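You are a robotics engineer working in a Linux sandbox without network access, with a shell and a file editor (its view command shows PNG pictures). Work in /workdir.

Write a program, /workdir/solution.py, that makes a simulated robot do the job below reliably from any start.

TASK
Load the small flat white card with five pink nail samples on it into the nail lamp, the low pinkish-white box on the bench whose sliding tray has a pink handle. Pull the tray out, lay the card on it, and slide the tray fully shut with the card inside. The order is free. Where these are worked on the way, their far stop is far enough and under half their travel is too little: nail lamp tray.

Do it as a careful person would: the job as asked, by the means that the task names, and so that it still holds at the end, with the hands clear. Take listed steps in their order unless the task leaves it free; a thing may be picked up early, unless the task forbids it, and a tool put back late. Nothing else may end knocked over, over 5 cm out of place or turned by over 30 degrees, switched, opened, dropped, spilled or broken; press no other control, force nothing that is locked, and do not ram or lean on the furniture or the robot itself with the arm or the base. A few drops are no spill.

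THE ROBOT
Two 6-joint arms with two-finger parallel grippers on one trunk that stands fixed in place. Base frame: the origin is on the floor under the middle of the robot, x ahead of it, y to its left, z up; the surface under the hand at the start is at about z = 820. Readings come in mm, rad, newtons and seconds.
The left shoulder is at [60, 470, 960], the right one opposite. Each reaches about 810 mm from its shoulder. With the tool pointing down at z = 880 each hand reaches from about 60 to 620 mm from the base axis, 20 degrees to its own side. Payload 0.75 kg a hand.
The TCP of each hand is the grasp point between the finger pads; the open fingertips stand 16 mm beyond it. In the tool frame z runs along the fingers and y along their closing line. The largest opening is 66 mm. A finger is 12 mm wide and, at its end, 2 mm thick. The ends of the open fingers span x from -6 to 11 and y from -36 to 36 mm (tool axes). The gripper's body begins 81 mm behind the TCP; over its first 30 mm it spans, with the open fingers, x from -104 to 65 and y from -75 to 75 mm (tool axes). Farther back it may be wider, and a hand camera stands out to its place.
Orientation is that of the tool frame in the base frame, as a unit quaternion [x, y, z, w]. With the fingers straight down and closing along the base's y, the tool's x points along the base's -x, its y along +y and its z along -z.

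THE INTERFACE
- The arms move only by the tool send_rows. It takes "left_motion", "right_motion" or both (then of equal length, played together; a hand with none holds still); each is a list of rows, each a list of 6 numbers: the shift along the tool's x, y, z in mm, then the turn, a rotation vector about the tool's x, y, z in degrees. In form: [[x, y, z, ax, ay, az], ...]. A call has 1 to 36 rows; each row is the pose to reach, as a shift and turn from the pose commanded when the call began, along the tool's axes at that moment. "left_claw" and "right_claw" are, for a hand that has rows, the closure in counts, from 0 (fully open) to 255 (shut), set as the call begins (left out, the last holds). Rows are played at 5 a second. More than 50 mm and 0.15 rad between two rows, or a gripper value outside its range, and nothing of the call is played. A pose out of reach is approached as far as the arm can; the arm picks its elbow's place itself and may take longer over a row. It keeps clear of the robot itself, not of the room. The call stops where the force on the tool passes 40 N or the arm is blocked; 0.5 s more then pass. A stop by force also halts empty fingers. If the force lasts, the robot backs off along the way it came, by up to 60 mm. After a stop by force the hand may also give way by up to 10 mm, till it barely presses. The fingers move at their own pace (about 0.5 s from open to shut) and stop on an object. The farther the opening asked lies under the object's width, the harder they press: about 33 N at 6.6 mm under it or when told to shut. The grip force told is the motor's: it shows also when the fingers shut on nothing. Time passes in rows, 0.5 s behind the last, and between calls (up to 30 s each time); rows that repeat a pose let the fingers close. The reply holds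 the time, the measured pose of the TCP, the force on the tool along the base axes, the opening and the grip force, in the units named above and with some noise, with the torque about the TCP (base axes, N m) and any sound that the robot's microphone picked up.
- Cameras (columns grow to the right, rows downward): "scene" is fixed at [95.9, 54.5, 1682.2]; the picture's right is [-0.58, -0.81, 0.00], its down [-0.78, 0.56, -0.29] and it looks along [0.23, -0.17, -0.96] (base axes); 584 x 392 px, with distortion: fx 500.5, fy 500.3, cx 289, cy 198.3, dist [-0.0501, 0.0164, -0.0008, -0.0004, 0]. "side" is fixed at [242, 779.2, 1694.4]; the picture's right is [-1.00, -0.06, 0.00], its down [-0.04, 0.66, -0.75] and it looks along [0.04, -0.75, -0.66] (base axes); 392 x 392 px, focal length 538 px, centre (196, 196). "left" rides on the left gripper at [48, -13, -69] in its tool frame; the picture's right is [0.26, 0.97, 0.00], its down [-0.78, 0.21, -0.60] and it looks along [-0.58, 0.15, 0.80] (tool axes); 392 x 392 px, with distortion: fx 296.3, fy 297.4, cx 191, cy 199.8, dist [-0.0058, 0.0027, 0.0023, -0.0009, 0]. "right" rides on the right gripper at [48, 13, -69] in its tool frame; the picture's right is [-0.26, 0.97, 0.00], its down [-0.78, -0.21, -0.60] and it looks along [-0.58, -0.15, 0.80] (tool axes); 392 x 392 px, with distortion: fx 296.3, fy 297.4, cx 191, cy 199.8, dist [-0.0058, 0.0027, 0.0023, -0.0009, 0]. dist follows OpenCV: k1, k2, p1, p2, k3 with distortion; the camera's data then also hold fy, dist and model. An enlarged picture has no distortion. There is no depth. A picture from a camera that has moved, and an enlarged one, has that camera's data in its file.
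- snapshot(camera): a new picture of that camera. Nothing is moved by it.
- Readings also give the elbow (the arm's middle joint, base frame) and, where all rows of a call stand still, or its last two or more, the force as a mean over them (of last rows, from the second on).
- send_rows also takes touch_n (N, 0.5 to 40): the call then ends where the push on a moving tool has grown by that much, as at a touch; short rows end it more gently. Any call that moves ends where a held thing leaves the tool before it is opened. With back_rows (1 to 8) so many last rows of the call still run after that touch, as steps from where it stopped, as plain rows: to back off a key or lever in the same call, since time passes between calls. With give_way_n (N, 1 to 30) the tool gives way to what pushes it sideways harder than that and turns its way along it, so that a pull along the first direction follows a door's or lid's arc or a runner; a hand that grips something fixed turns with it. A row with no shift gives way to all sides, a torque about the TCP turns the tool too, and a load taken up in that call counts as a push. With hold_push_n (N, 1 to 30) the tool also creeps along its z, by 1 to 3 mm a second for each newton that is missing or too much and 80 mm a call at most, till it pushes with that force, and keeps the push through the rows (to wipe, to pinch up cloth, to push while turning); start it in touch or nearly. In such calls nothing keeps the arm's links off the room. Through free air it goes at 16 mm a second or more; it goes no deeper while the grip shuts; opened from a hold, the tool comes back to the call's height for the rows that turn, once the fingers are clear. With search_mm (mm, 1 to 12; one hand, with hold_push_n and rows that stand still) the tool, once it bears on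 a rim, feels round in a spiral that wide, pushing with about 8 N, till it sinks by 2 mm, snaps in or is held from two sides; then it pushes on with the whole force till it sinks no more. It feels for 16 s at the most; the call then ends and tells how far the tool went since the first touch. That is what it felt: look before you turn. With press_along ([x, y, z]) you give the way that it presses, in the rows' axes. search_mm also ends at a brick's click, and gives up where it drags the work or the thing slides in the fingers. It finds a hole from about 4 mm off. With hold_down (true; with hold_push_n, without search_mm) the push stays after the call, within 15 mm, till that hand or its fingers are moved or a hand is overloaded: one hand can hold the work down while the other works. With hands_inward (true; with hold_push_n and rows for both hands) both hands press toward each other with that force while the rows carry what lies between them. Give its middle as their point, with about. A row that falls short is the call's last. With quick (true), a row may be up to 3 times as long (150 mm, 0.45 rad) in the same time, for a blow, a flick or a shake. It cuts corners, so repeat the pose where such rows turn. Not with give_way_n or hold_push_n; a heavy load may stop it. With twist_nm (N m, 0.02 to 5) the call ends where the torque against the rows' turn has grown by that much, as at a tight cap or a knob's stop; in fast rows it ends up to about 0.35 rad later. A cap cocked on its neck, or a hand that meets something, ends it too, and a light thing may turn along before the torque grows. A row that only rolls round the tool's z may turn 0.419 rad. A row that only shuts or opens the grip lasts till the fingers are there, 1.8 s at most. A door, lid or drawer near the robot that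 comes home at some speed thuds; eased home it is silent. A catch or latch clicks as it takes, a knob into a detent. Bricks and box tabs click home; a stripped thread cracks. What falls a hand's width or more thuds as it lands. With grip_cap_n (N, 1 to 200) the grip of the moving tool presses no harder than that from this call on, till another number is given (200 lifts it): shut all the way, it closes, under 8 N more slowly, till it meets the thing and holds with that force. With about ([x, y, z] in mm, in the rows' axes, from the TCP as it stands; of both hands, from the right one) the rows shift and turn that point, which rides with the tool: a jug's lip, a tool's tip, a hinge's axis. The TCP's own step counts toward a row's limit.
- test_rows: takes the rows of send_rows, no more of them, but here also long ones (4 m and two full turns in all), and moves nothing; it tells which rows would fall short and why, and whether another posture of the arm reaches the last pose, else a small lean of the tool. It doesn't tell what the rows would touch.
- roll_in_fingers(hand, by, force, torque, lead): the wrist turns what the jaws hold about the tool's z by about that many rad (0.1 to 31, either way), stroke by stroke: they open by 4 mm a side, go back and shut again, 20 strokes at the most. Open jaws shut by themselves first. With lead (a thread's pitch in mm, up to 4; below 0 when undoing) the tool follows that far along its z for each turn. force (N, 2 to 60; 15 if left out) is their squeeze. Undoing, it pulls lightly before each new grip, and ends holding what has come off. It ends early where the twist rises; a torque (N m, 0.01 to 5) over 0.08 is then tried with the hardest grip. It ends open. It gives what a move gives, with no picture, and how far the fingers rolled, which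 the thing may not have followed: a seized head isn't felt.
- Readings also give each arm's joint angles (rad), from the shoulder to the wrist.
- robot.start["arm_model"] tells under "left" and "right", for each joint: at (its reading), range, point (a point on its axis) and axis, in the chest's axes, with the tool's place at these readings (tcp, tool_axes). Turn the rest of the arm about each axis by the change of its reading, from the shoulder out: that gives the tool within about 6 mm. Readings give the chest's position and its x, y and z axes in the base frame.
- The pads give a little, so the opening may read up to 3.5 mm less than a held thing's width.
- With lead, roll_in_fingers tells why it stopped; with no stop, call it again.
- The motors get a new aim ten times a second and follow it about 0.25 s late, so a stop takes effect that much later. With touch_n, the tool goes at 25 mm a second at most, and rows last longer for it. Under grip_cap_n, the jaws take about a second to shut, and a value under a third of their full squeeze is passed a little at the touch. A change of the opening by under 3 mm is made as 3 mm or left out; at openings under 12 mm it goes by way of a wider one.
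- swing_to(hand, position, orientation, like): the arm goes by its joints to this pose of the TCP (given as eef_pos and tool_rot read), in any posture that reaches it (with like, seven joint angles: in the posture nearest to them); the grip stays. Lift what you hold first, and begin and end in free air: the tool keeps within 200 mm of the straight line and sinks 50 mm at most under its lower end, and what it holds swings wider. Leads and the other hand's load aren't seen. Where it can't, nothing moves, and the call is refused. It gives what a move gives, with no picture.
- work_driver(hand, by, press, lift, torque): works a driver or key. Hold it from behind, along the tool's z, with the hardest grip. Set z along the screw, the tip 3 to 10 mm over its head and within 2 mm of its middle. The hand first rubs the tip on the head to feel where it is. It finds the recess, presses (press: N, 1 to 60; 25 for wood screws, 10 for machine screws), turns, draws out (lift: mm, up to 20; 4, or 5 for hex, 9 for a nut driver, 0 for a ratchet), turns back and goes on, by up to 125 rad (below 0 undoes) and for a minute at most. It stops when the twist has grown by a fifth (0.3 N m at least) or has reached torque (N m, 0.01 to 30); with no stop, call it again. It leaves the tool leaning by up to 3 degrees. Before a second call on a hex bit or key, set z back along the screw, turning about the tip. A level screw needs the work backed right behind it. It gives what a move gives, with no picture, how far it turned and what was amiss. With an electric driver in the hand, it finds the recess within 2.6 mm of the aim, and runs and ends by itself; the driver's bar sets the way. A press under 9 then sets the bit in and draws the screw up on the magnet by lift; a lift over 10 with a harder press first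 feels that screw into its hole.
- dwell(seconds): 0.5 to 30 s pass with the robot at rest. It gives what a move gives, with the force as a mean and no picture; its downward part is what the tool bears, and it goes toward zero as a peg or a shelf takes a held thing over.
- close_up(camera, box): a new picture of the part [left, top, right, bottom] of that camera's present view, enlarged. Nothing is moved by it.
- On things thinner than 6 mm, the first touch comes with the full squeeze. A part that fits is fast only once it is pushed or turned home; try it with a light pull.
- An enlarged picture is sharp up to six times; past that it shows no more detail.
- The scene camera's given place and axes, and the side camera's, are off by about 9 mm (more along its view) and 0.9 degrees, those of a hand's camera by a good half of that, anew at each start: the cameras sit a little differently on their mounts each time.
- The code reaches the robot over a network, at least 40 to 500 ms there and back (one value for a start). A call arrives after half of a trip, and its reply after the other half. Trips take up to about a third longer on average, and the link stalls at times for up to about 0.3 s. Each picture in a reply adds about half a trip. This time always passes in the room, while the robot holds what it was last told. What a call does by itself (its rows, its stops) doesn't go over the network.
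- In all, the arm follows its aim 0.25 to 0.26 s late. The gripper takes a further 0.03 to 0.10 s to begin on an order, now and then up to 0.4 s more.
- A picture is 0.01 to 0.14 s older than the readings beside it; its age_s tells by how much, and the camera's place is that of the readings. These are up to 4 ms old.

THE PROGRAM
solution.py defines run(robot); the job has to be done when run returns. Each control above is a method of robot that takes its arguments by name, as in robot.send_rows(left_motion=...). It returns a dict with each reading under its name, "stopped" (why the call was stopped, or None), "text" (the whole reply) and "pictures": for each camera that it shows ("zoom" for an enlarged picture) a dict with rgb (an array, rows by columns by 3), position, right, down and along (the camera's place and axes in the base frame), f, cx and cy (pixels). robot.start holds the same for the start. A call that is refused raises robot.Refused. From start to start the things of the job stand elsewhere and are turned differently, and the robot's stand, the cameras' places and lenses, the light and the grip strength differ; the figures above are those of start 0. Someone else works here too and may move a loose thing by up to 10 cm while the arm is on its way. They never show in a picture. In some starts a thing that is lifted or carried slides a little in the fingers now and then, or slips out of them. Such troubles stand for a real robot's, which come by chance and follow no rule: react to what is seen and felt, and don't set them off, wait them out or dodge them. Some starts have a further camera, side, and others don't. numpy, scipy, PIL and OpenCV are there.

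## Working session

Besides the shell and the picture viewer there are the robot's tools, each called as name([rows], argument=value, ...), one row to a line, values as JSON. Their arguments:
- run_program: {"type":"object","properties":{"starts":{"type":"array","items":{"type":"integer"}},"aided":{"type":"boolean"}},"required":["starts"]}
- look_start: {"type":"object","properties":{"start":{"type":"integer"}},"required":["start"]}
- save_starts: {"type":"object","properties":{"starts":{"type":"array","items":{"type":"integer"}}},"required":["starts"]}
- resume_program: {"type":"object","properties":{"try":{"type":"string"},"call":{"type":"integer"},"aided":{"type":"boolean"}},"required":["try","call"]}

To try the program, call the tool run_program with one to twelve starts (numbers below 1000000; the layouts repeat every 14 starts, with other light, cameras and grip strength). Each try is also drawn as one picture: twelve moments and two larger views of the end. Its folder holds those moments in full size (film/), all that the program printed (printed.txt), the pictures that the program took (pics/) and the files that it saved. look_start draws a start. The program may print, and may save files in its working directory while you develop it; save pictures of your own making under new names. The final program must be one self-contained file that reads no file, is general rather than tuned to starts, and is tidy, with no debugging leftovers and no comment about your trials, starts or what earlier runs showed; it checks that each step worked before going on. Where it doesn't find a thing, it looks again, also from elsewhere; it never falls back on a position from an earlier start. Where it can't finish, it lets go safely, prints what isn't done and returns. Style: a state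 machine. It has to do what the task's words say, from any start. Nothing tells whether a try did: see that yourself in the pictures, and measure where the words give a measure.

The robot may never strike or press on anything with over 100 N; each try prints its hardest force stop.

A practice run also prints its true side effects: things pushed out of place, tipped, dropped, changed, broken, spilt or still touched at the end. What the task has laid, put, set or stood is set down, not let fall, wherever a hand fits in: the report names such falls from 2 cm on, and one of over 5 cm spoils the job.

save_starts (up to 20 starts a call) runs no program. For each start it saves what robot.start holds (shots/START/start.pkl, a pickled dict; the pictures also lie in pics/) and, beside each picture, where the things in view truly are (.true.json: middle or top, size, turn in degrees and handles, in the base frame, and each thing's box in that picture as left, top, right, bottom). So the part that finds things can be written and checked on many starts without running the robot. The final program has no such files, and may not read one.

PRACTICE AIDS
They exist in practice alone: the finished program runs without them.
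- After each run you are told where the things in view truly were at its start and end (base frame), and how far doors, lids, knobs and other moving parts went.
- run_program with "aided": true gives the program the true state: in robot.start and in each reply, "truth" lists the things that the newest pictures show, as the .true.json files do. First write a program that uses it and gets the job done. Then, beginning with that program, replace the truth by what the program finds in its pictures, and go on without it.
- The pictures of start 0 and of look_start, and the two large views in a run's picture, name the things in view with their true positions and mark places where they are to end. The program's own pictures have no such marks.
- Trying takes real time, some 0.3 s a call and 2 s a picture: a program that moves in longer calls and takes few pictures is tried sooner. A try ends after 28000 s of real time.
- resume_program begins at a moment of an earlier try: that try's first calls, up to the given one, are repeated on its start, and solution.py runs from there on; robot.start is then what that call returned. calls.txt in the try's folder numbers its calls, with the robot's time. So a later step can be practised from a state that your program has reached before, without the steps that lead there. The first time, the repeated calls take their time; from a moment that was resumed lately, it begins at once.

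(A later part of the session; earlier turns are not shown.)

View /workdir/pics/m0.png

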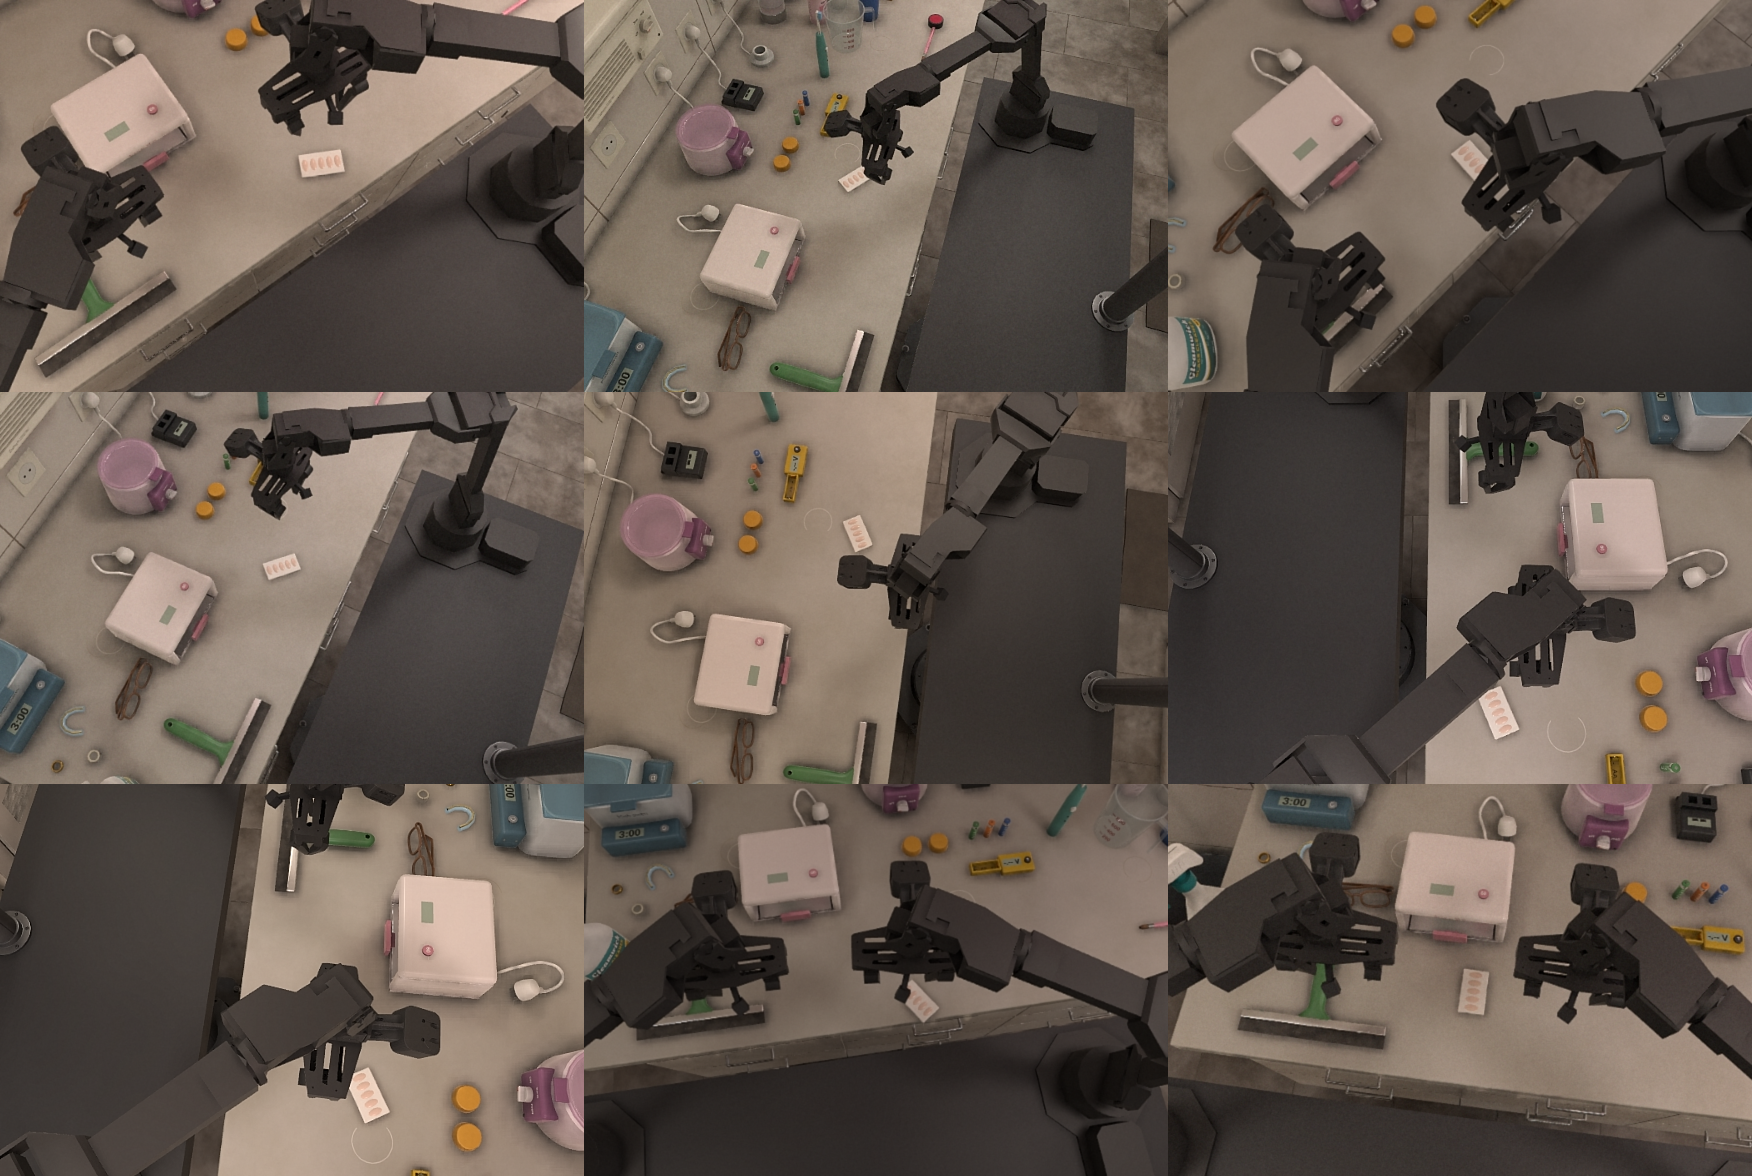

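View /workdir/pics/m1.png

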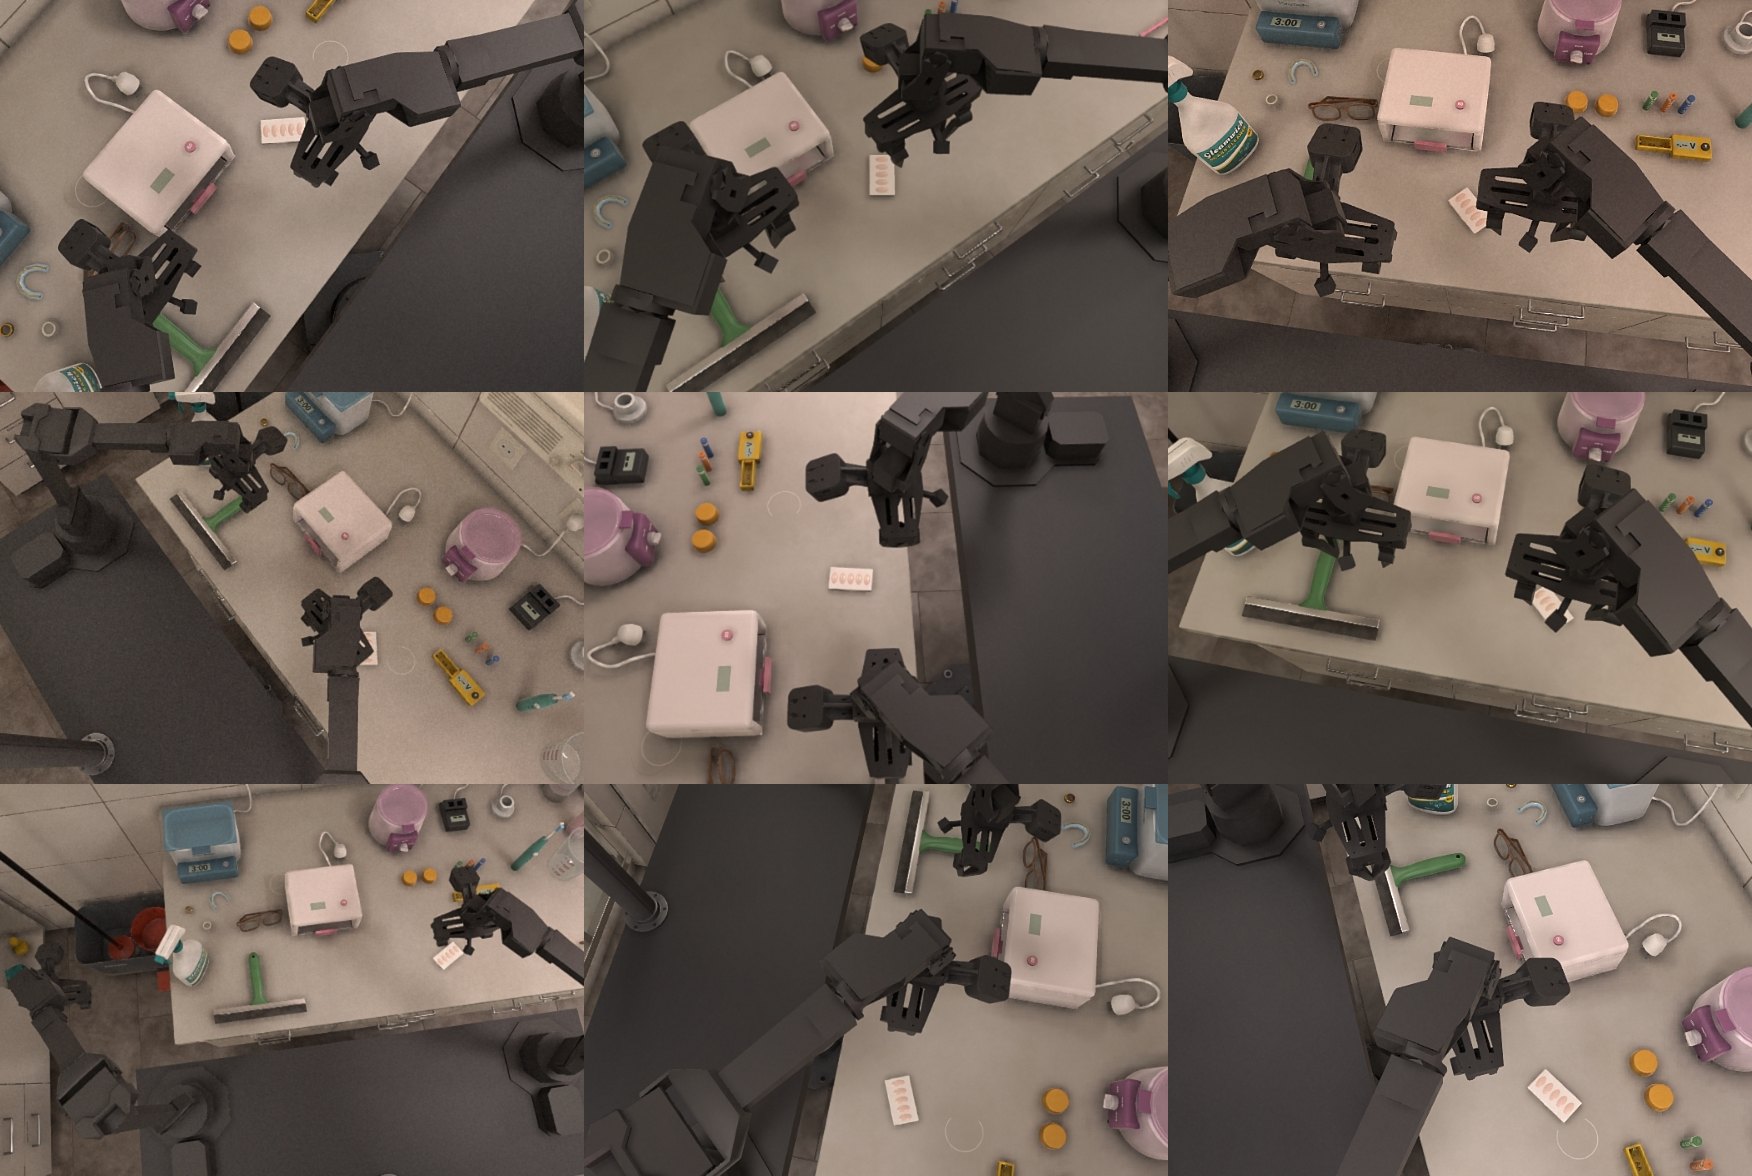

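View /workdir/pics/m2.png

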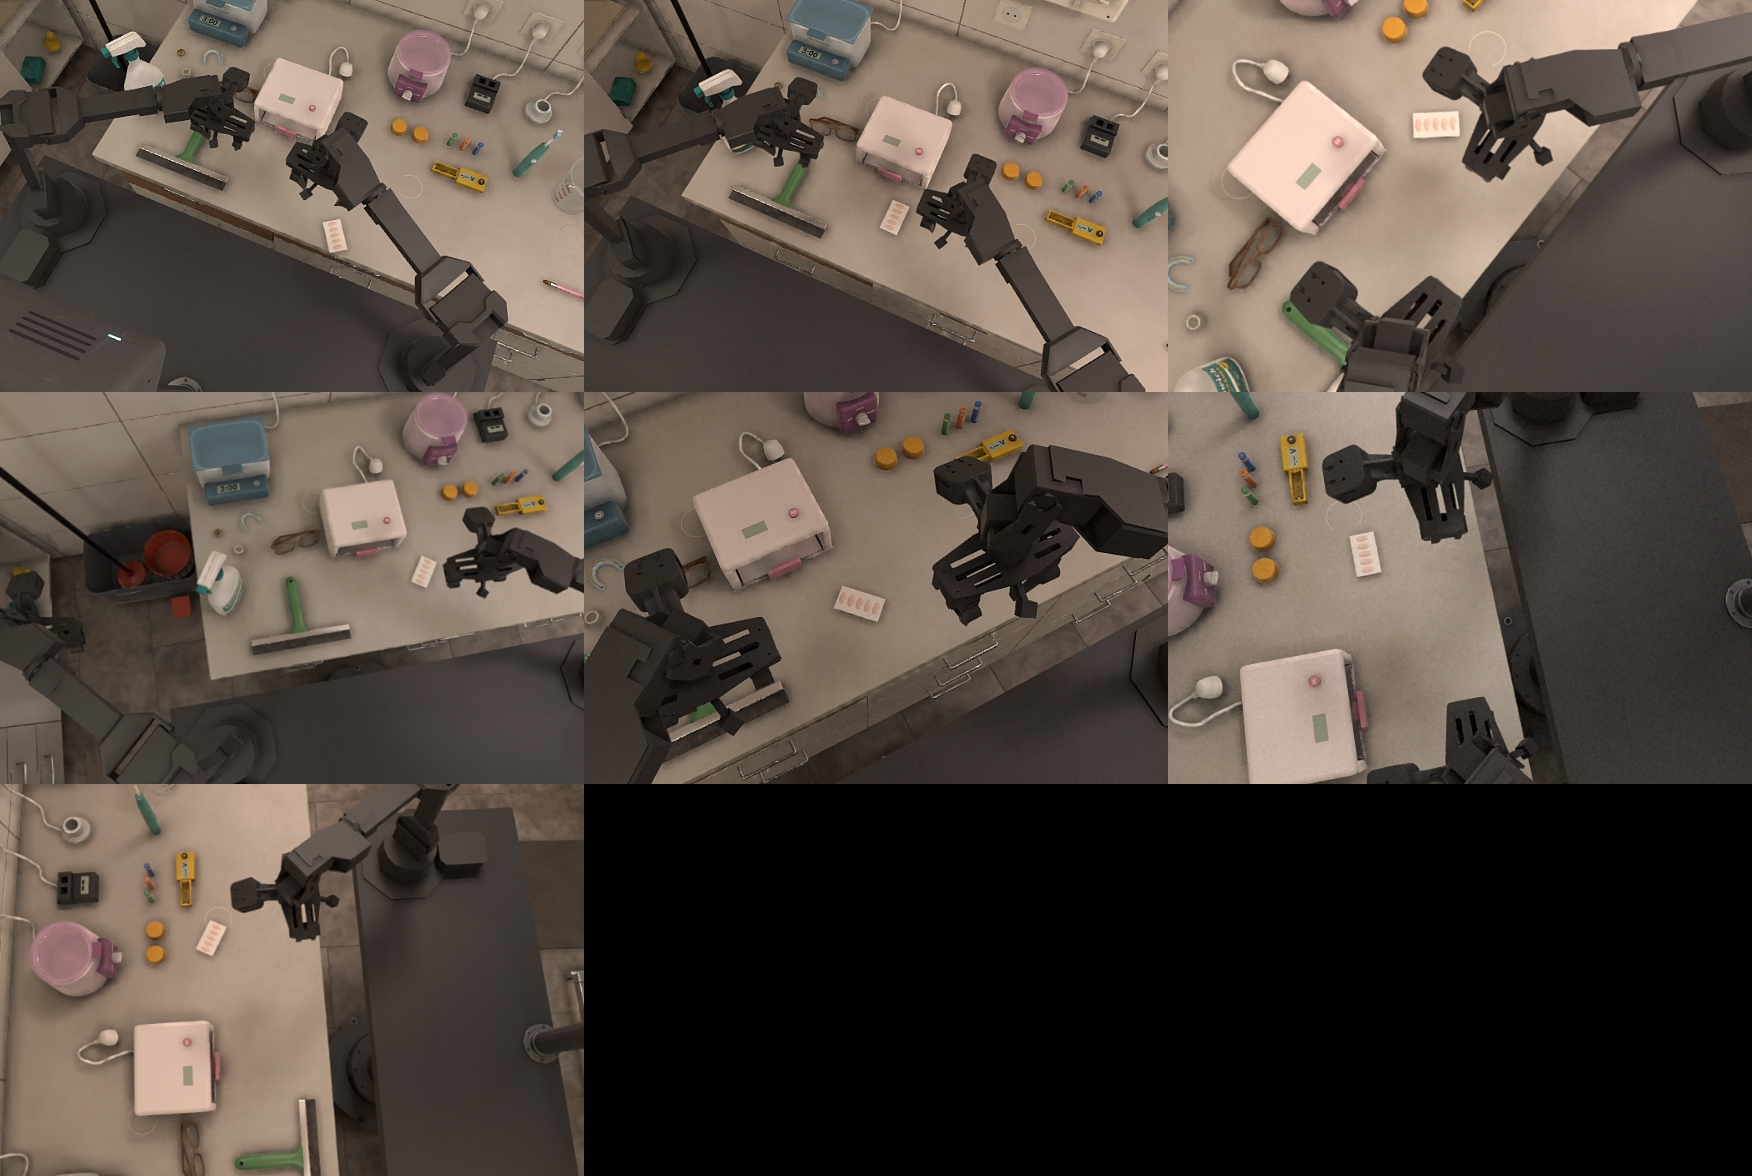

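```bash
mkdir -p /workdir/dev && cd /workdir/dev && cat > lib0.py <<'E'
import math, pickle, time
import numpy as np, cv2
from scipy.spatial.transform import Rotation as Rot

def tool_rot(yaw=0., pitch=0.):
    """fingers down; pitch>0 leans the fingers toward +x (before yaw)"""
    return Rot.from_euler('z', yaw, degrees=True) * Rot.from_euler('y', -pitch, degrees=True) * Rot.from_quat([0,1,0,0])

class Arm:
    def __init__(s, robot, side):
        s.robot=robot; s.side=side; s.last=robot.start
        s.p=np.array(robot.start[side+'_eef_pos'],float); s.R=Rot.from_quat(robot.start[side+'_tool_rot'])
    def pos(s): return np.array(s.last[s.side+'_eef_pos'],float)
    def rot(s): return Rot.from_quat(s.last[s.side+'_tool_rot'])
    def rows(s,p,R,step=30.,ang=0.12,hold=0):
        d=s.R.inv().apply(np.array(p,float)-s.p); rv=(s.R.inv()*R).as_rotvec()
        n=max(1,int(math.ceil(max(np.linalg.norm(d)/step,np.linalg.norm(rv)/ang))))
        rows=[list(map(float,np.r_[d*k/n,np.degrees(rv*k/n)])) for k in range(1,n+1)]
        return rows+[rows[-1]]*hold
    def go(s,p,R=None,step=30.,ang=0.12,hold=0,claw=None,verbose=True,**kw):
        R=s.R if R is None else R
        rows=s.rows(p,R,step,ang,hold)
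        a={s.side+'_motion':rows}
        if claw is not None: a[s.side+'_claw']=claw
        r=s.robot.send_rows(**a,**kw); s.last=r
        s.p=np.array(p,float); s.R=R
        if verbose:
            print('go',np.round(p,1),'->',s.pos(),'drot',np.round(np.degrees((s.rot()*R.inv()).as_rotvec()),2),'F',r[s.side+'_wrist_force'],'w',r[s.side+'_width'],'g',r[s.side+'_grasp_force'],'stop',r['stopped'],'t',r['time'],list(r.get('pictures',{})))
        return r
LOG=[]
def keep(tag,r):
    LOG.append((tag,r)); pickle.dump(LOG,open('log.pkl','wb'))
E
cat > e1.py <<'E'
def run(robot):
    th={t['name']:t for t in robot.start['truth']}
    h=np.array(th['nail lamp tray']['handles'][0]); c=np.array(th['nail sample card']['centre']); yaw=th['nail sample card']['yaw']
    L=Arm(robot,'left'); R=Arm(robot,'right')
    r=L.go([250,330,1100],tool_rot(),hold=2); print(r['text']); print(r.keys())
    r=robot.close_up(camera='scene',box=[90,100,210,200]); keep('z',r); print(r['text'])
    r=robot.close_up(camera='scene',box=[285,130,355,200]); keep('z',r)
    R.go([h[0]-110,h[1],980],tool_rot(),hold=2); keep('a',robot.snapshot(camera='right'))
    R.go([h[0]-70,h[1],900],tool_rot(0,20),hold=2); keep('a',robot.snapshot(camera='right'))
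    R.go([h[0]-40,h[1],870],tool_rot(0,30),hold=2); keep('a',robot.snapshot(camera='right'))
    r=robot.close_up(camera='side',box=[60,230,160,330]); keep('z',r)
    R.go([h[0]-100,h[1]-30,900],tool_rot(0,0),hold=2)
    R.go([h[0]-60,h[1]-90,880],tool_rot(70,10),hold=2); keep('a',robot.snapshot(camera='right'))
    R.go([h[0]-100,h[1]-100,950],tool_rot(60,0),hold=2)
    R.go([c[0],c[1],930],tool_rot(yaw,0),hold=2); keep('a',robot.snapshot(camera='right'))
    R.go([c[0],c[1],870],tool_rot(yaw,0),hold=2); keep('a',robot.snapshot(camera='right'))
    r=R.go([c[0],c[1],850],tool_rot(yaw,0),hold=2); keep('a',robot.snapshot(camera='right'))
    print(r['text'])
E
cat lib0.py e1.py > ../solution.py
```

```text
(no output)
```

run_program(starts=[0], aided=true)

```text
start 0: the program ran to its end; ended at 20 s after 20 calls; force stops 0; side effects: none; picture: runs/003_start0/film.png
truly, at the start (base frame, mm): nail lamp tray middle [551.0, 50.0, 831.0], slid to 0.0 (shut 0.0, open 115.0); nail sample card middle [312.0, -202.0, 823.0], turned 63.0 degrees; squeegee middle [360.0, 260.0, 832.0], turned 90.0 degrees; nail lamp start button middle [535.0, 0.0, 909.0], slid to -0.0 (shut 0.0, open 2.0); folded glasses middle [550.0, 230.0, 841.0], turned -82.0 degrees; nail lamp middle [570.0, 50.0, 864.0], turned -90.0 degrees; glass cleaner spray middle [430.0, 425.0, 955.0], turned -30.0 degrees; wax tablet middle [620.0, -220.0, 829.0], turned -90.0 degrees; tap aerator middle [550.0, 380.0, 827.0], turned -90.0 degrees; wax tablet middle [620.0, -280.0, 829.0], turned -90.0 degrees; battery tester middle [545.0, -407.0, 829.0], turned -90.0 degrees; rechargeable battery middle [630.0, -360.0, 845.0], turned -90.0 degrees; mouth guard middle [634.0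, 343.0, 826.0], turned -60.0 degrees; wax warmer dial middle [703.0, -210.0, 860.0], turned to 0.0 degrees (shut 0.0, open 160.0); rechargeable battery middle [630.0, -395.0, 845.0], turned -90.0 degrees
truly, at the end (base frame, mm): nail lamp tray middle [551.0, 50.0, 831.0], slid to 0.0 (shut 0.0, open 115.0); nail sample card middle [301.0, -270.0, 823.0], turned 64.0 degrees; glass cleaner spray middle [430.0, 425.0, 955.0], turned -30.0 degrees; squeegee middle [360.0, 260.0, 832.0], turned 90.0 degrees; battery tester middle [545.0, -407.0, 829.0], turned -90.0 degrees; dental drawer middle [514.0, -250.0, 656.0], slid to 0.0 (shut 0.0, open 495.0); battery tester test button middle [545.0, -464.0, 839.0], slid to -0.0 (shut 0.0, open 2.0); wax tablet middle [620.0, -280.0, 829.0], turned -90.0 degrees; wax tablet middle [620.0, -220.0, 829.0], turned -90.0 degrees; rechargeable battery middle [630.0, -360.0, 845.0], turned -90.0 degrees; nail lamp start button middle [535.0, 0.0, 909.0], slid to -0.0 (shut 0.0, open 2.0); rechargeable battery middle [630.0, -395.0, 845.0], turned -90.0 degrees; rechargeable battery middle [630.0, -430.0, 845.0], turned -90.0 degrees; folded glasses middle [550.0, 230.0, 841.0], turned -82.0 degrees; tap aerator middle [550.0, 380.0, 827.0], turned -90.0 degrees; wax warmer dial middle [703.0, -210.0, 860.0], turned to 0.0 degrees (shut 0.0, open 160.0)
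truly, parts that move: nail lamp tray slides from 0 (shut) to 115 (open) mm: 0 at the start, 0 to 0 on the way, 0 at the end; nail lamp start button slides from 0 (shut) to 2 (open) mm: -0 at the start, -0 to -0 on the way, -0 at the end; wax warmer dial turns from 0 (shut) to 160 (open) degrees: 0 at the start, 0 to 0 on the way, 0 at the end; dental drawer slides from 0 (shut) to 495 (open) mm: 0 at the start, 0 to 0 on the way, 0 at the end; nails drawer slides from 0 (shut) to 495 (open) mm: 0 at the start, 0 to 0 on the way, 0 at the end; battery tester test button slides from 0 (shut) to 2 (open) mm: -0 at the start, -0 to -0 on the way, -0 at the end
.0, 0.0, 1.0]]
dict_keys(['stopped', 'text', 'time', 'left_eef_pos', 'left_tool_rot', 'left_wrist_force', 'left_mean force', 'left_wrist_torque', 'left_width', 'left_grasp_force', 'left_joint angles', 'left_elbow', 'right_eef_pos', 'right_tool_rot', 'right_wrist_force', 'right_mean force', 'right_wrist_torque', 'right_width', 'right_grasp_force', 'right_joint angles', 'right_elbow', "left joints allow a turn about the tool's z of", 'chest position', 'chest axes', 'truth', 'pictures'])
3.88 times; it has an f, cx and cy of its own
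go [372.  50. 980.] -> [ 3.5880e+02 -1.0000e+00  1.0008e+03] drot [ 0.11 -0.23  0.  ] F [-5.7, -9.7, -2.6] w 66.0 g 0.1 stop None t 4.6 []
go [412.  50. 900.] -> [395.   -3.8 900.7] drot [-1.75  1.11  0.04] F [15.2, 24.0, 0.5] w 66.0 g 0.2 stop None t 6.4 []
go [442.  50. 870.] -> [426.8  -2.2 890.6] drot [-0.03  0.09  0.11] F [3.1, 4.2, 4.7] w 66.0 g 0.2 stop None t 7.9 []
go [382.  20. 900.] -> [364.5 -34.  899.7] drot [-1.95  1.03  0.23] F [0.7, 0.9, -8.6] w 66.0 g 0.0 stop None t 10.0 []
go [422. -40. 880.] -> [406.  -93.8 885.7] drot [-1.48  1.14 -0.28] F [12.4, 15.3, -2.6] w 66.0 g 0.1 stop None t 13.2 []
go [382. -50. 950.] -> [ 368.3 -106.3  956.5] drot [-1.2   1.16 -0.25] F [-0.5, -2.0, -7.8] w 66.0 g 0.2 stop None t 14.9 []
go [ 312. -202.  930.] -> [ 296.1 -255.7  946.9] drot [-0.52  0.62 -0.07] F [9.6, 10.1, 1.6] w 66.0 g 0.0 stop None t 17.0 []
go [ 312. -202.  870.] -> [ 298.8 -253.3  895.8] drot [ 0.55 -0.47 -0.07] F [2.3, 0.0, 6.9] w 66.0 g 0.1 stop None t 18.6 []
go [ 312. -202.  850.] -> [ 297.8 -253.5  874.4] drot [ 0.52 -0.62 -0.07] F [2.2, 0.8, 7.4] w 66.0 g 0.0 stop None t 19.9 []
time: 19.9
left_eef_pos: [249.0, 329.9, 1098.7]
left_tool_rot: [0.001, 1.0, -0.003, -0.001]
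left_wrist_force: [4.0, -2.6, 1.8]
left_mean force: [4.51, -3.34, 1.37]
left_wrist_torque: [-0.08, -0.05, -0.01]
left_width: 66.0
left_grasp_force: 0.0
left_joint angles: [0.634, -0.401, 0.0, 1.841, 0.007, 1.7, 0.63]
left_elbow: [9.9, 506.9, 1259.1]
right_eef_pos: [297.8, -253.5, 874.4]
right_tool_rot: [-0.522, 0.853, 0.001, 0.007]
right_wrist_force: [2.2, 0.8, 7.4]
right_mean force: [2.0, 0.42, 6.1]
right_wrist_torque: [-0.22, 0.37, -0.04]
right_width: 66.0
right_grasp_force: 0.0
right_joint angles: [0.738, 0.068, 0.0, 2.15, 0.0, 0.909, -0.36]
right_elbow: [119.1, -416.1, 1255.0]
right joints allow a turn about the tool's z of: [3.316, -2.618]
chest position: [-0.1, 0.1, 959.9]
chest axes: [[1.0, 0.0, 0.0], [0.0, 1.0, 0.0], [0.0, 0.0, 1.0]]
```

```bash
cd /workdir/runs/003_start0; ls . pics film; cat calls.txt | cut -c1-250; head -40 printed.txt
```

```text
.:
calls.txt
film
film.png
log.pkl
pics
printed.txt
solution.py

film:
00_0s.png
01_0s.png
02_6s.png
03_6s.png
04_6s.png
05_13s.png
06_13s.png
07_19s.png
08_19s.png
09_19s.png
10_20s.png
11_20s.png

pics:
000_left.json
000_left.png
000_right.json
000_right.png
000_scene.json
000_scene.png
000_side.json
000_side.png
002_zoom.json
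002_zoom.png
003_zoom.json
003_zoom.png
005_right.json
005_right.png
008_right.json
008_right.png
010_right.json
010_right.png
011_zoom.json
011_zoom.png
015_right.json
015_right.png
018_right.json
018_right.png
021_right.json
021_right.png
023_right.json
023_right.png
1 2.4 s send_rows
2 2.4 s close_up
3 2.5 s close_up
4 4.6 s send_rows
5 4.6 s snapshot
6 6.4 s send_rows
7 6.5 s snapshot
8 7.9 s send_rows
9 7.9 s snapshot
10 8.0 s close_up
11 10.0 s send_rows
12 13.2 s send_rows
13 13.3 s snapshot
14 14.9 s send_rows
15 17.0 s send_rows
16 17.2 s snapshot
17 18.6 s send_rows
18 18.7 s snapshot
19 19.9 s send_rows
20 19.9 s snapshot
go [ 250  330 1100] -> [ 250.5  328.4 1099.5] drot [-0.46  0.   -0.11] F [8.9, -7.2, 7.6] w 66.0 g 0.0 stop None t 2.4 []
time: 2.4
left_eef_pos: [250.5, 328.4, 1099.5]
left_tool_rot: [0.001, 1.0, -0.004, 0.0]
left_wrist_force: [8.9, -7.2, 7.6]
left_mean force: [8.52, -7.23, 6.3]
left_wrist_torque: [-0.21, -0.15, 0.01]
left_width: 66.0
left_grasp_force: 0.0
left_joint angles: [0.634, -0.396, 0.0, 1.834, 0.007, 1.698, 0.63]
left_elbow: [10.8, 506.1, 1260.0]
right_eef_pos: [312.2, -167.2, 1061.4]
right_tool_rot: [-0.001, 1.0, -0.005, -0.002]
right_wrist_force: [-2.3, -2.9, -2.2]
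right_mean force: [-2.75, -3.01, -2.8]
right_wrist_torque: [0.18, -0.18, 0.02]
right_width: 66.0
right_grasp_force: 0.1
right_joint angles: [0.876, 0.124, 0.0, 1.41, -0.002, 1.618, 0.874]
right_elbow: [122.1, -396.0, 1249.9]
left joints allow a turn about the tool's z of: [3.665, -2.269]
chest position: [-0.1, 0.1, 959.9]
chest axes: [[1.0, 0.0, 0.0], [0.0, 1.0, 0.0], [0.0, 0.0, 1.0]]
dict_keys(['stopped', 'text', 'time', 'left_eef_pos', 'left_tool_rot', 'left_wrist_force', 'left_mean force', 'left_wrist_torque', 'left_width', 'left_grasp_force', 'left_joint angles', 'left_elbow', 'right_eef_pos', 'right_tool_rot', 'right_wrist_force', 'right_mean force', 'right_wrist_torque', 'right_width', 'right_grasp_force', 'right_joint angles', 'right_elbow', "left joints allow a turn about the tool's z of", 'chest position', 'chest axes', 'truth', 'pictures'])
3.88 times; it has an f, cx and cy of its own
go [372.  50. 980.] -> [ 3.5880e+02 -1.0000e+00  1.0008e+03] drot [ 0.11 -0.23  0.  ] F [-5.7, -9.7, -2.6] w 66.0 g 0.1 stop None t 4.6 []
go [412.  50. 900.] -> [395.   -3.8 900.7] drot [-1.75  1.11  0.04] F [15.2, 24.0, 0.5] w 66.0 g 0.2 stop None t 6.4 []
go [442.  50. 870.] -> [426.8  -2.2 890.6] drot [-0.03  0.09  0.11] F [3.1, 4.2, 4.7] w 66.0 g 0.2 stop None t 7.9 []
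go [382.  20. 900.] -> [364.5 -34.  899.7] drot [-1.95  1.03  0.23] F [0.7, 0.9, -8.6] w 66.0 g 0.0 stop None t 10.0 []
go [422. -40. 880.] -> [406.  -93.8 885.7] drot [-1.48  1.14 -0.28] F [12.4, 15.3, -2.6] w 66.0 g 0.1 stop None t 13.2 []
go [382. -50. 950.] -> [ 368.3 -106.3  956.5] drot [-1.2   1.16 -0.25] F [-0.5, -2.0, -7.8] w 66.0 g 0.2 stop None t 14.9 []
go [ 312. -202.  930.] -> [ 296.1 -255.7  946.9] drot [-0.52  0.62 -0.07] F [9.6, 10.1, 1.6] w 66.0 g 0.0 stop None t 17.0 []
go [ 312. -202.  870.] -> [ 298.8 -253.3  895.8] drot [ 0.55 -0.47 -0.07] F [2.3, 0.0, 6.9] w 66.0 g 0.1 stop None t 18.6 []
go [ 312. -202.  850.] -> [ 297.8 -253.5  874.4] drot [ 0.52 -0.62 -0.07] F [2.2, 0.8, 7.4] w 66.0 g 0.0 stop None t 19.9 []
time: 19.9
left_eef_pos: [249.0, 329.9, 1098.7]
left_tool_rot: [0.001, 1.0, -0.003, -0.001]
left_wrist_force: [4.0, -2.6, 1.8]
left_mean force: [4.51, -3.34, 1.37]
left_wrist_torque: [-0.08, -0.05, -0.01]
```

View /workdir/runs/003_start0/film.png

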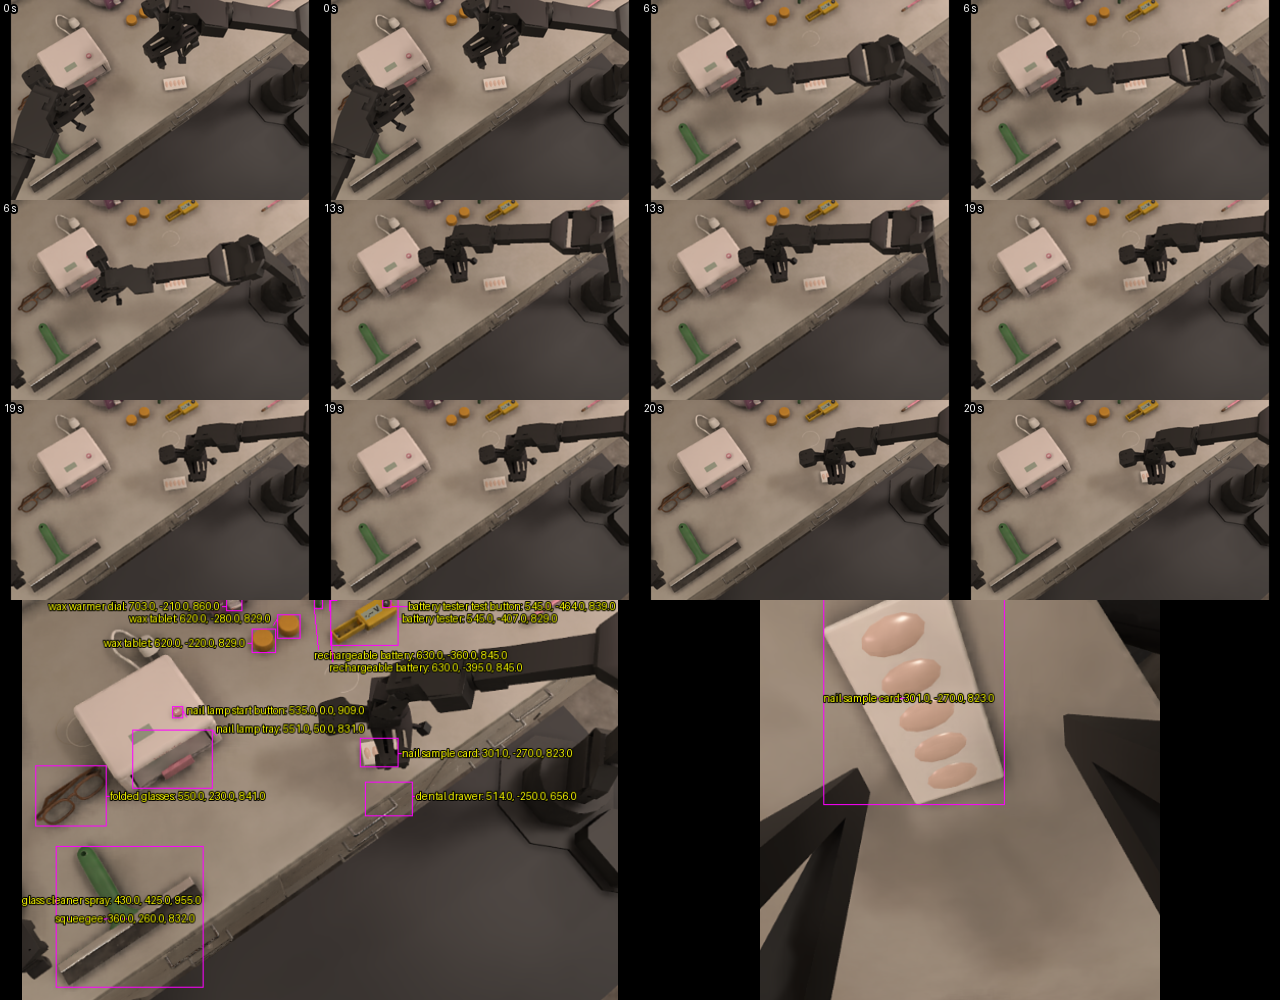

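```bash
cd /workdir; cat > dev/mont.py <<'E'
import sys
from PIL import Image, ImageDraw
def mont(files,out,cols=3,size=None):
    ims=[Image.open(f).convert('RGB') for f in files]
    if size: ims=[i.resize((int(i.width*size/i.height),size),Image.LANCZOS) for i in ims]
    w=max(i.width for i in ims); h=max(i.height for i in ims)
    rows=(len(ims)+cols-1)//cols
    W=Image.new('RGB',(w*cols,h*rows))
    for k,(i,f) in enumerate(zip(ims,files)):
        ImageDraw.Draw(i).text((3,3),f[-34:],fill=(0,255,0))
        W.paste(i,(w*(k%cols),h*(k//cols)))
    W.save(out)
if __name__=='__main__':
    mont(sys.argv[4:],sys.argv[1],int(sys.argv[2]),int(sys.argv[3]) or None)
E
cd runs/003_start0/pics; python3 /workdir/dev/mont.py /workdir/pics/a.png 3 0 002_zoom.png 003_zoom.png 011_zoom.png 005_right.png 008_right.png 010_right.png 015_right.png 018_right.png 021_right.png; cat 002_zoom.json
```

```text
{"position": [95.9, 54.5, 1682.2], "right": [-0.5841, -0.8117, 0.0], "down": [-0.7773, 0.5594, -0.2878], "along": [0.2336, -0.1681, -0.9577], "f": 1941.3, "cx": 834.7, "cy": 384.6, "age_s": 0.03}
```

View /workdir/pics/a.png

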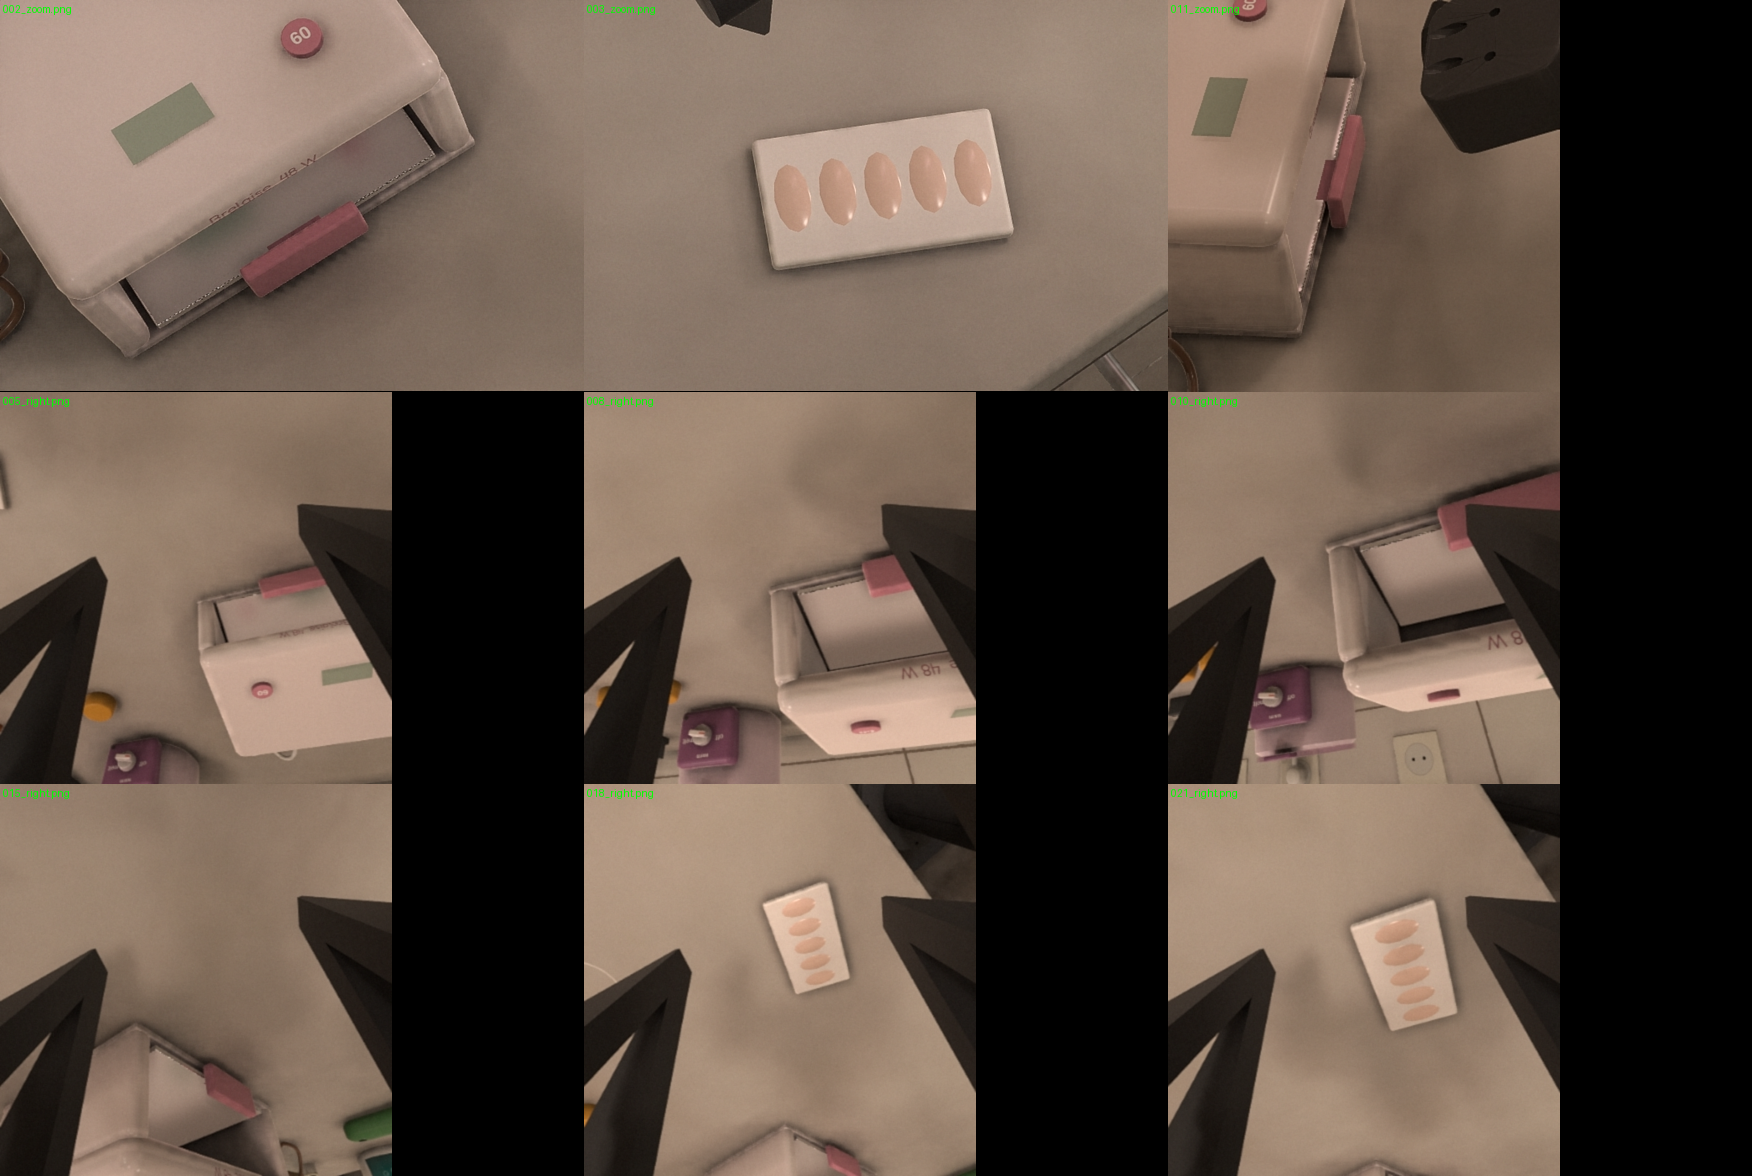

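```bash
cd /workdir; cat > dev/geo.py <<'E'
import json, numpy as np, cv2
def cam(path):
    c=json.load(open(path+'.json')); 
    for k in ('position','right','down','along'): c[k]=np.array(c[k],float)
    c['rgb']=cv2.imread(path+'.png')[:,:,::-1].copy()
    return c
def K(c): return np.array([[c['f'],0,c['cx']],[0,c.get('fy',c['f']),c['cy']],[0,0,1.]])
def ray(c,uv):
    n=cv2.undistortPoints(np.array(uv,float).reshape(-1,1,2),K(c),np.array(c.get('dist',[0]*5),float)).reshape(-1,2)
    return n[:,:1]*c['right']+n[:,1:]*c['down']+c['along']
def onz(c,uv,z):
    d=ray(c,uv); return c['position']+d*((z-c['position'][2])/d[:,2:])
def proj(c,P):
    P=np.array(P,float).reshape(-1,3)-c['position']
    X=np.c_[P@c['right'],P@c['down'],P@c['along']]
    return cv2.projectPoints(X,np.zeros(3),np.zeros(3),K(c),np.array(c.get('dist',[0]*5),float))[0].reshape(-1,2)
def crop(path,box,k,out,grid=10):
    im=cv2.imread(path); l,t,r,b=box
    im=cv2.resize(im[t:b,l:r],None,fx=k,fy=k,interpolation=cv2.INTER_CUBIC)
    im=np.clip(im.astype(float)*1.4,0,255).astype(np.uint8)
    for x in range((l+grid-1)//grid*grid,r,grid):
        X=int((x-l+.5)*k); cv2.line(im,(X,0),(X,6),(0,255,0)); 
        if x%(2*grid)==0: cv2.putText(im,str(x),(X-12,18),0,.4,(0,255,0))
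        for y in range((t+grid-1)//grid*grid,b,grid): cv2.circle(im,(X,int((y-t+.5)*k)),1,(0,255,0),-1)
    for y in range((t+grid-1)//grid*grid,b,grid):
        Y=int((y-t+.5)*k)
        if y%(2*grid)==0: cv2.putText(im,str(y),(2,Y+4),0,.4,(0,255,0))
    cv2.imwrite(out,im)
E
cd dev; python3 -c "
from geo import *
crop('../runs/003_start0/pics/002_zoom.png',(225,185,385,310),5,'../pics/c1.png')
crop('../runs/003_start0/pics/011_zoom.png',(110,105,230,235),5,'../pics/c2.png')
"; python3 mont.py ../pics/a.png 2 0 ../pics/c1.png ../pics/c2.png
```

```text
(no output)
```

View /workdir/pics/a.png

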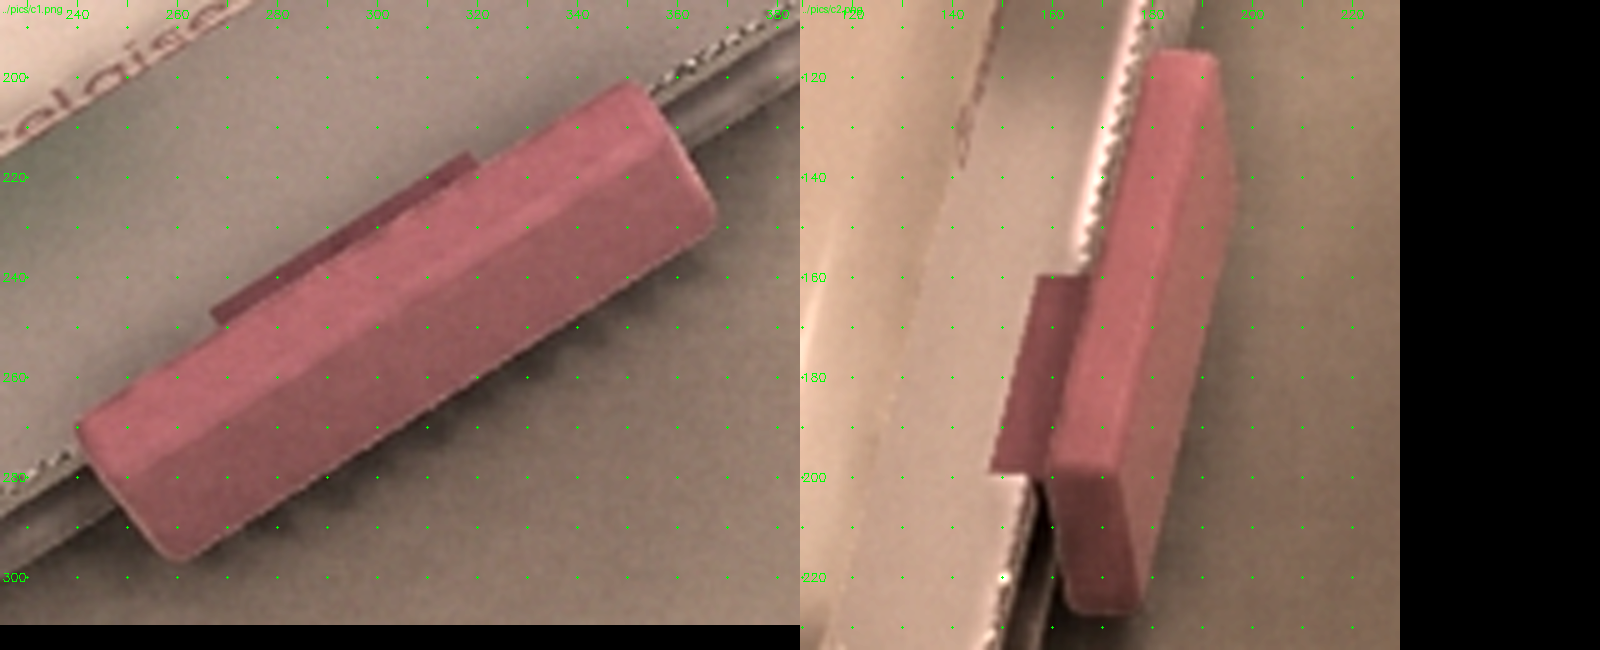

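```bash
cd /workdir/dev; python3 -c "
from geo import *
np.set_printoptions(precision=1,suppress=True)
a=cam('../runs/003_start0/pics/002_zoom'); b=cam('../runs/003_start0/pics/011_zoom')
print('top',onz(a,[(238.5,270),(350.5,199.5),(357,210),(247,281)],857))
print('bot',onz(a,[(259,298),(369,229)],833))
print('stem',onz(a,[(266,247),(318.5,214.5)],835))
print('side top',onz(b,[(180,114),(193,114.5),(173,198),(159,198)],857))
print('side bot',onz(b,[(163,227.5),(177.5,227.5),(197.5,143)],833))
print('stem',onz(b,[(157,159.5),(147.5,199)],835))
print('tray',onz(a,[(160,326),(435,153)],831))
print('base',onz(a,[(127,357),(476,142)],822))
print('button',onz(a,[(301,36)],912))
print('disp',onz(a,[(111,131),(192,83),(215,116),(135,165)],908))
c=cam('../runs/003_start0/pics/003_zoom')
P=onz(c,[(168,141),(405,109),(429,231),(188,265)],824); print(P,np.linalg.norm(P-np.roll(P,1,0),axis=1))
print(onz(c,[(208,198),(253,192),(298,185),(343,179),(388,173)],825))
"

```

```text
top [[498.4  96.7 857. ]
 [498.1  37.7 857. ]
 [492.   38.  857. ]
 [491.6  96.3 857. ]]
bot [[492.7  97.3 833. ]
 [492.1  37.9 833. ]]
stem [[511.5  81.6 835. ]
 [511.1  53.3 835. ]]
side top [[473.9  34.7 857. ]
 [466.9  34.6 857. ]
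 [466.8  91.8 857. ]
 [474.   92.2 857. ]]
side bot [[474.8  91.9 833. ]
 [467.3  91.5 833. ]
 [467.3  33.5 833. ]]
stem [[486.2  48.1 835. ]
 [486.   75.2 835. ]]
tray [[508.5 141.6 831. ]
 [507.6  -7.9 831. ]]
base [[508.7 162.6 822. ]
 [505.3 -27.7 822. ]]
button [[549.6  15.9 912. ]]
disp [[561.1 106.2 908. ]
 [560.4  66.1 908. ]
 [540.9  66.  908. ]
 [541.1 105.7 908. ]]
[[ 362.9 -157.8  824. ]
 [ 326.4 -227.9  824. ]
 [ 287.8 -208.3  824. ]
 [ 324.2 -137.7  824. ]] [43.6 79.1 43.3 79.5]
[[ 338.8 -156.4  825. ]
 [ 331.9 -169.6  825. ]
 [ 325.3 -183.   825. ]
 [ 318.4 -196.2  825. ]
 [ 311.5 -209.4  825. ]]
```

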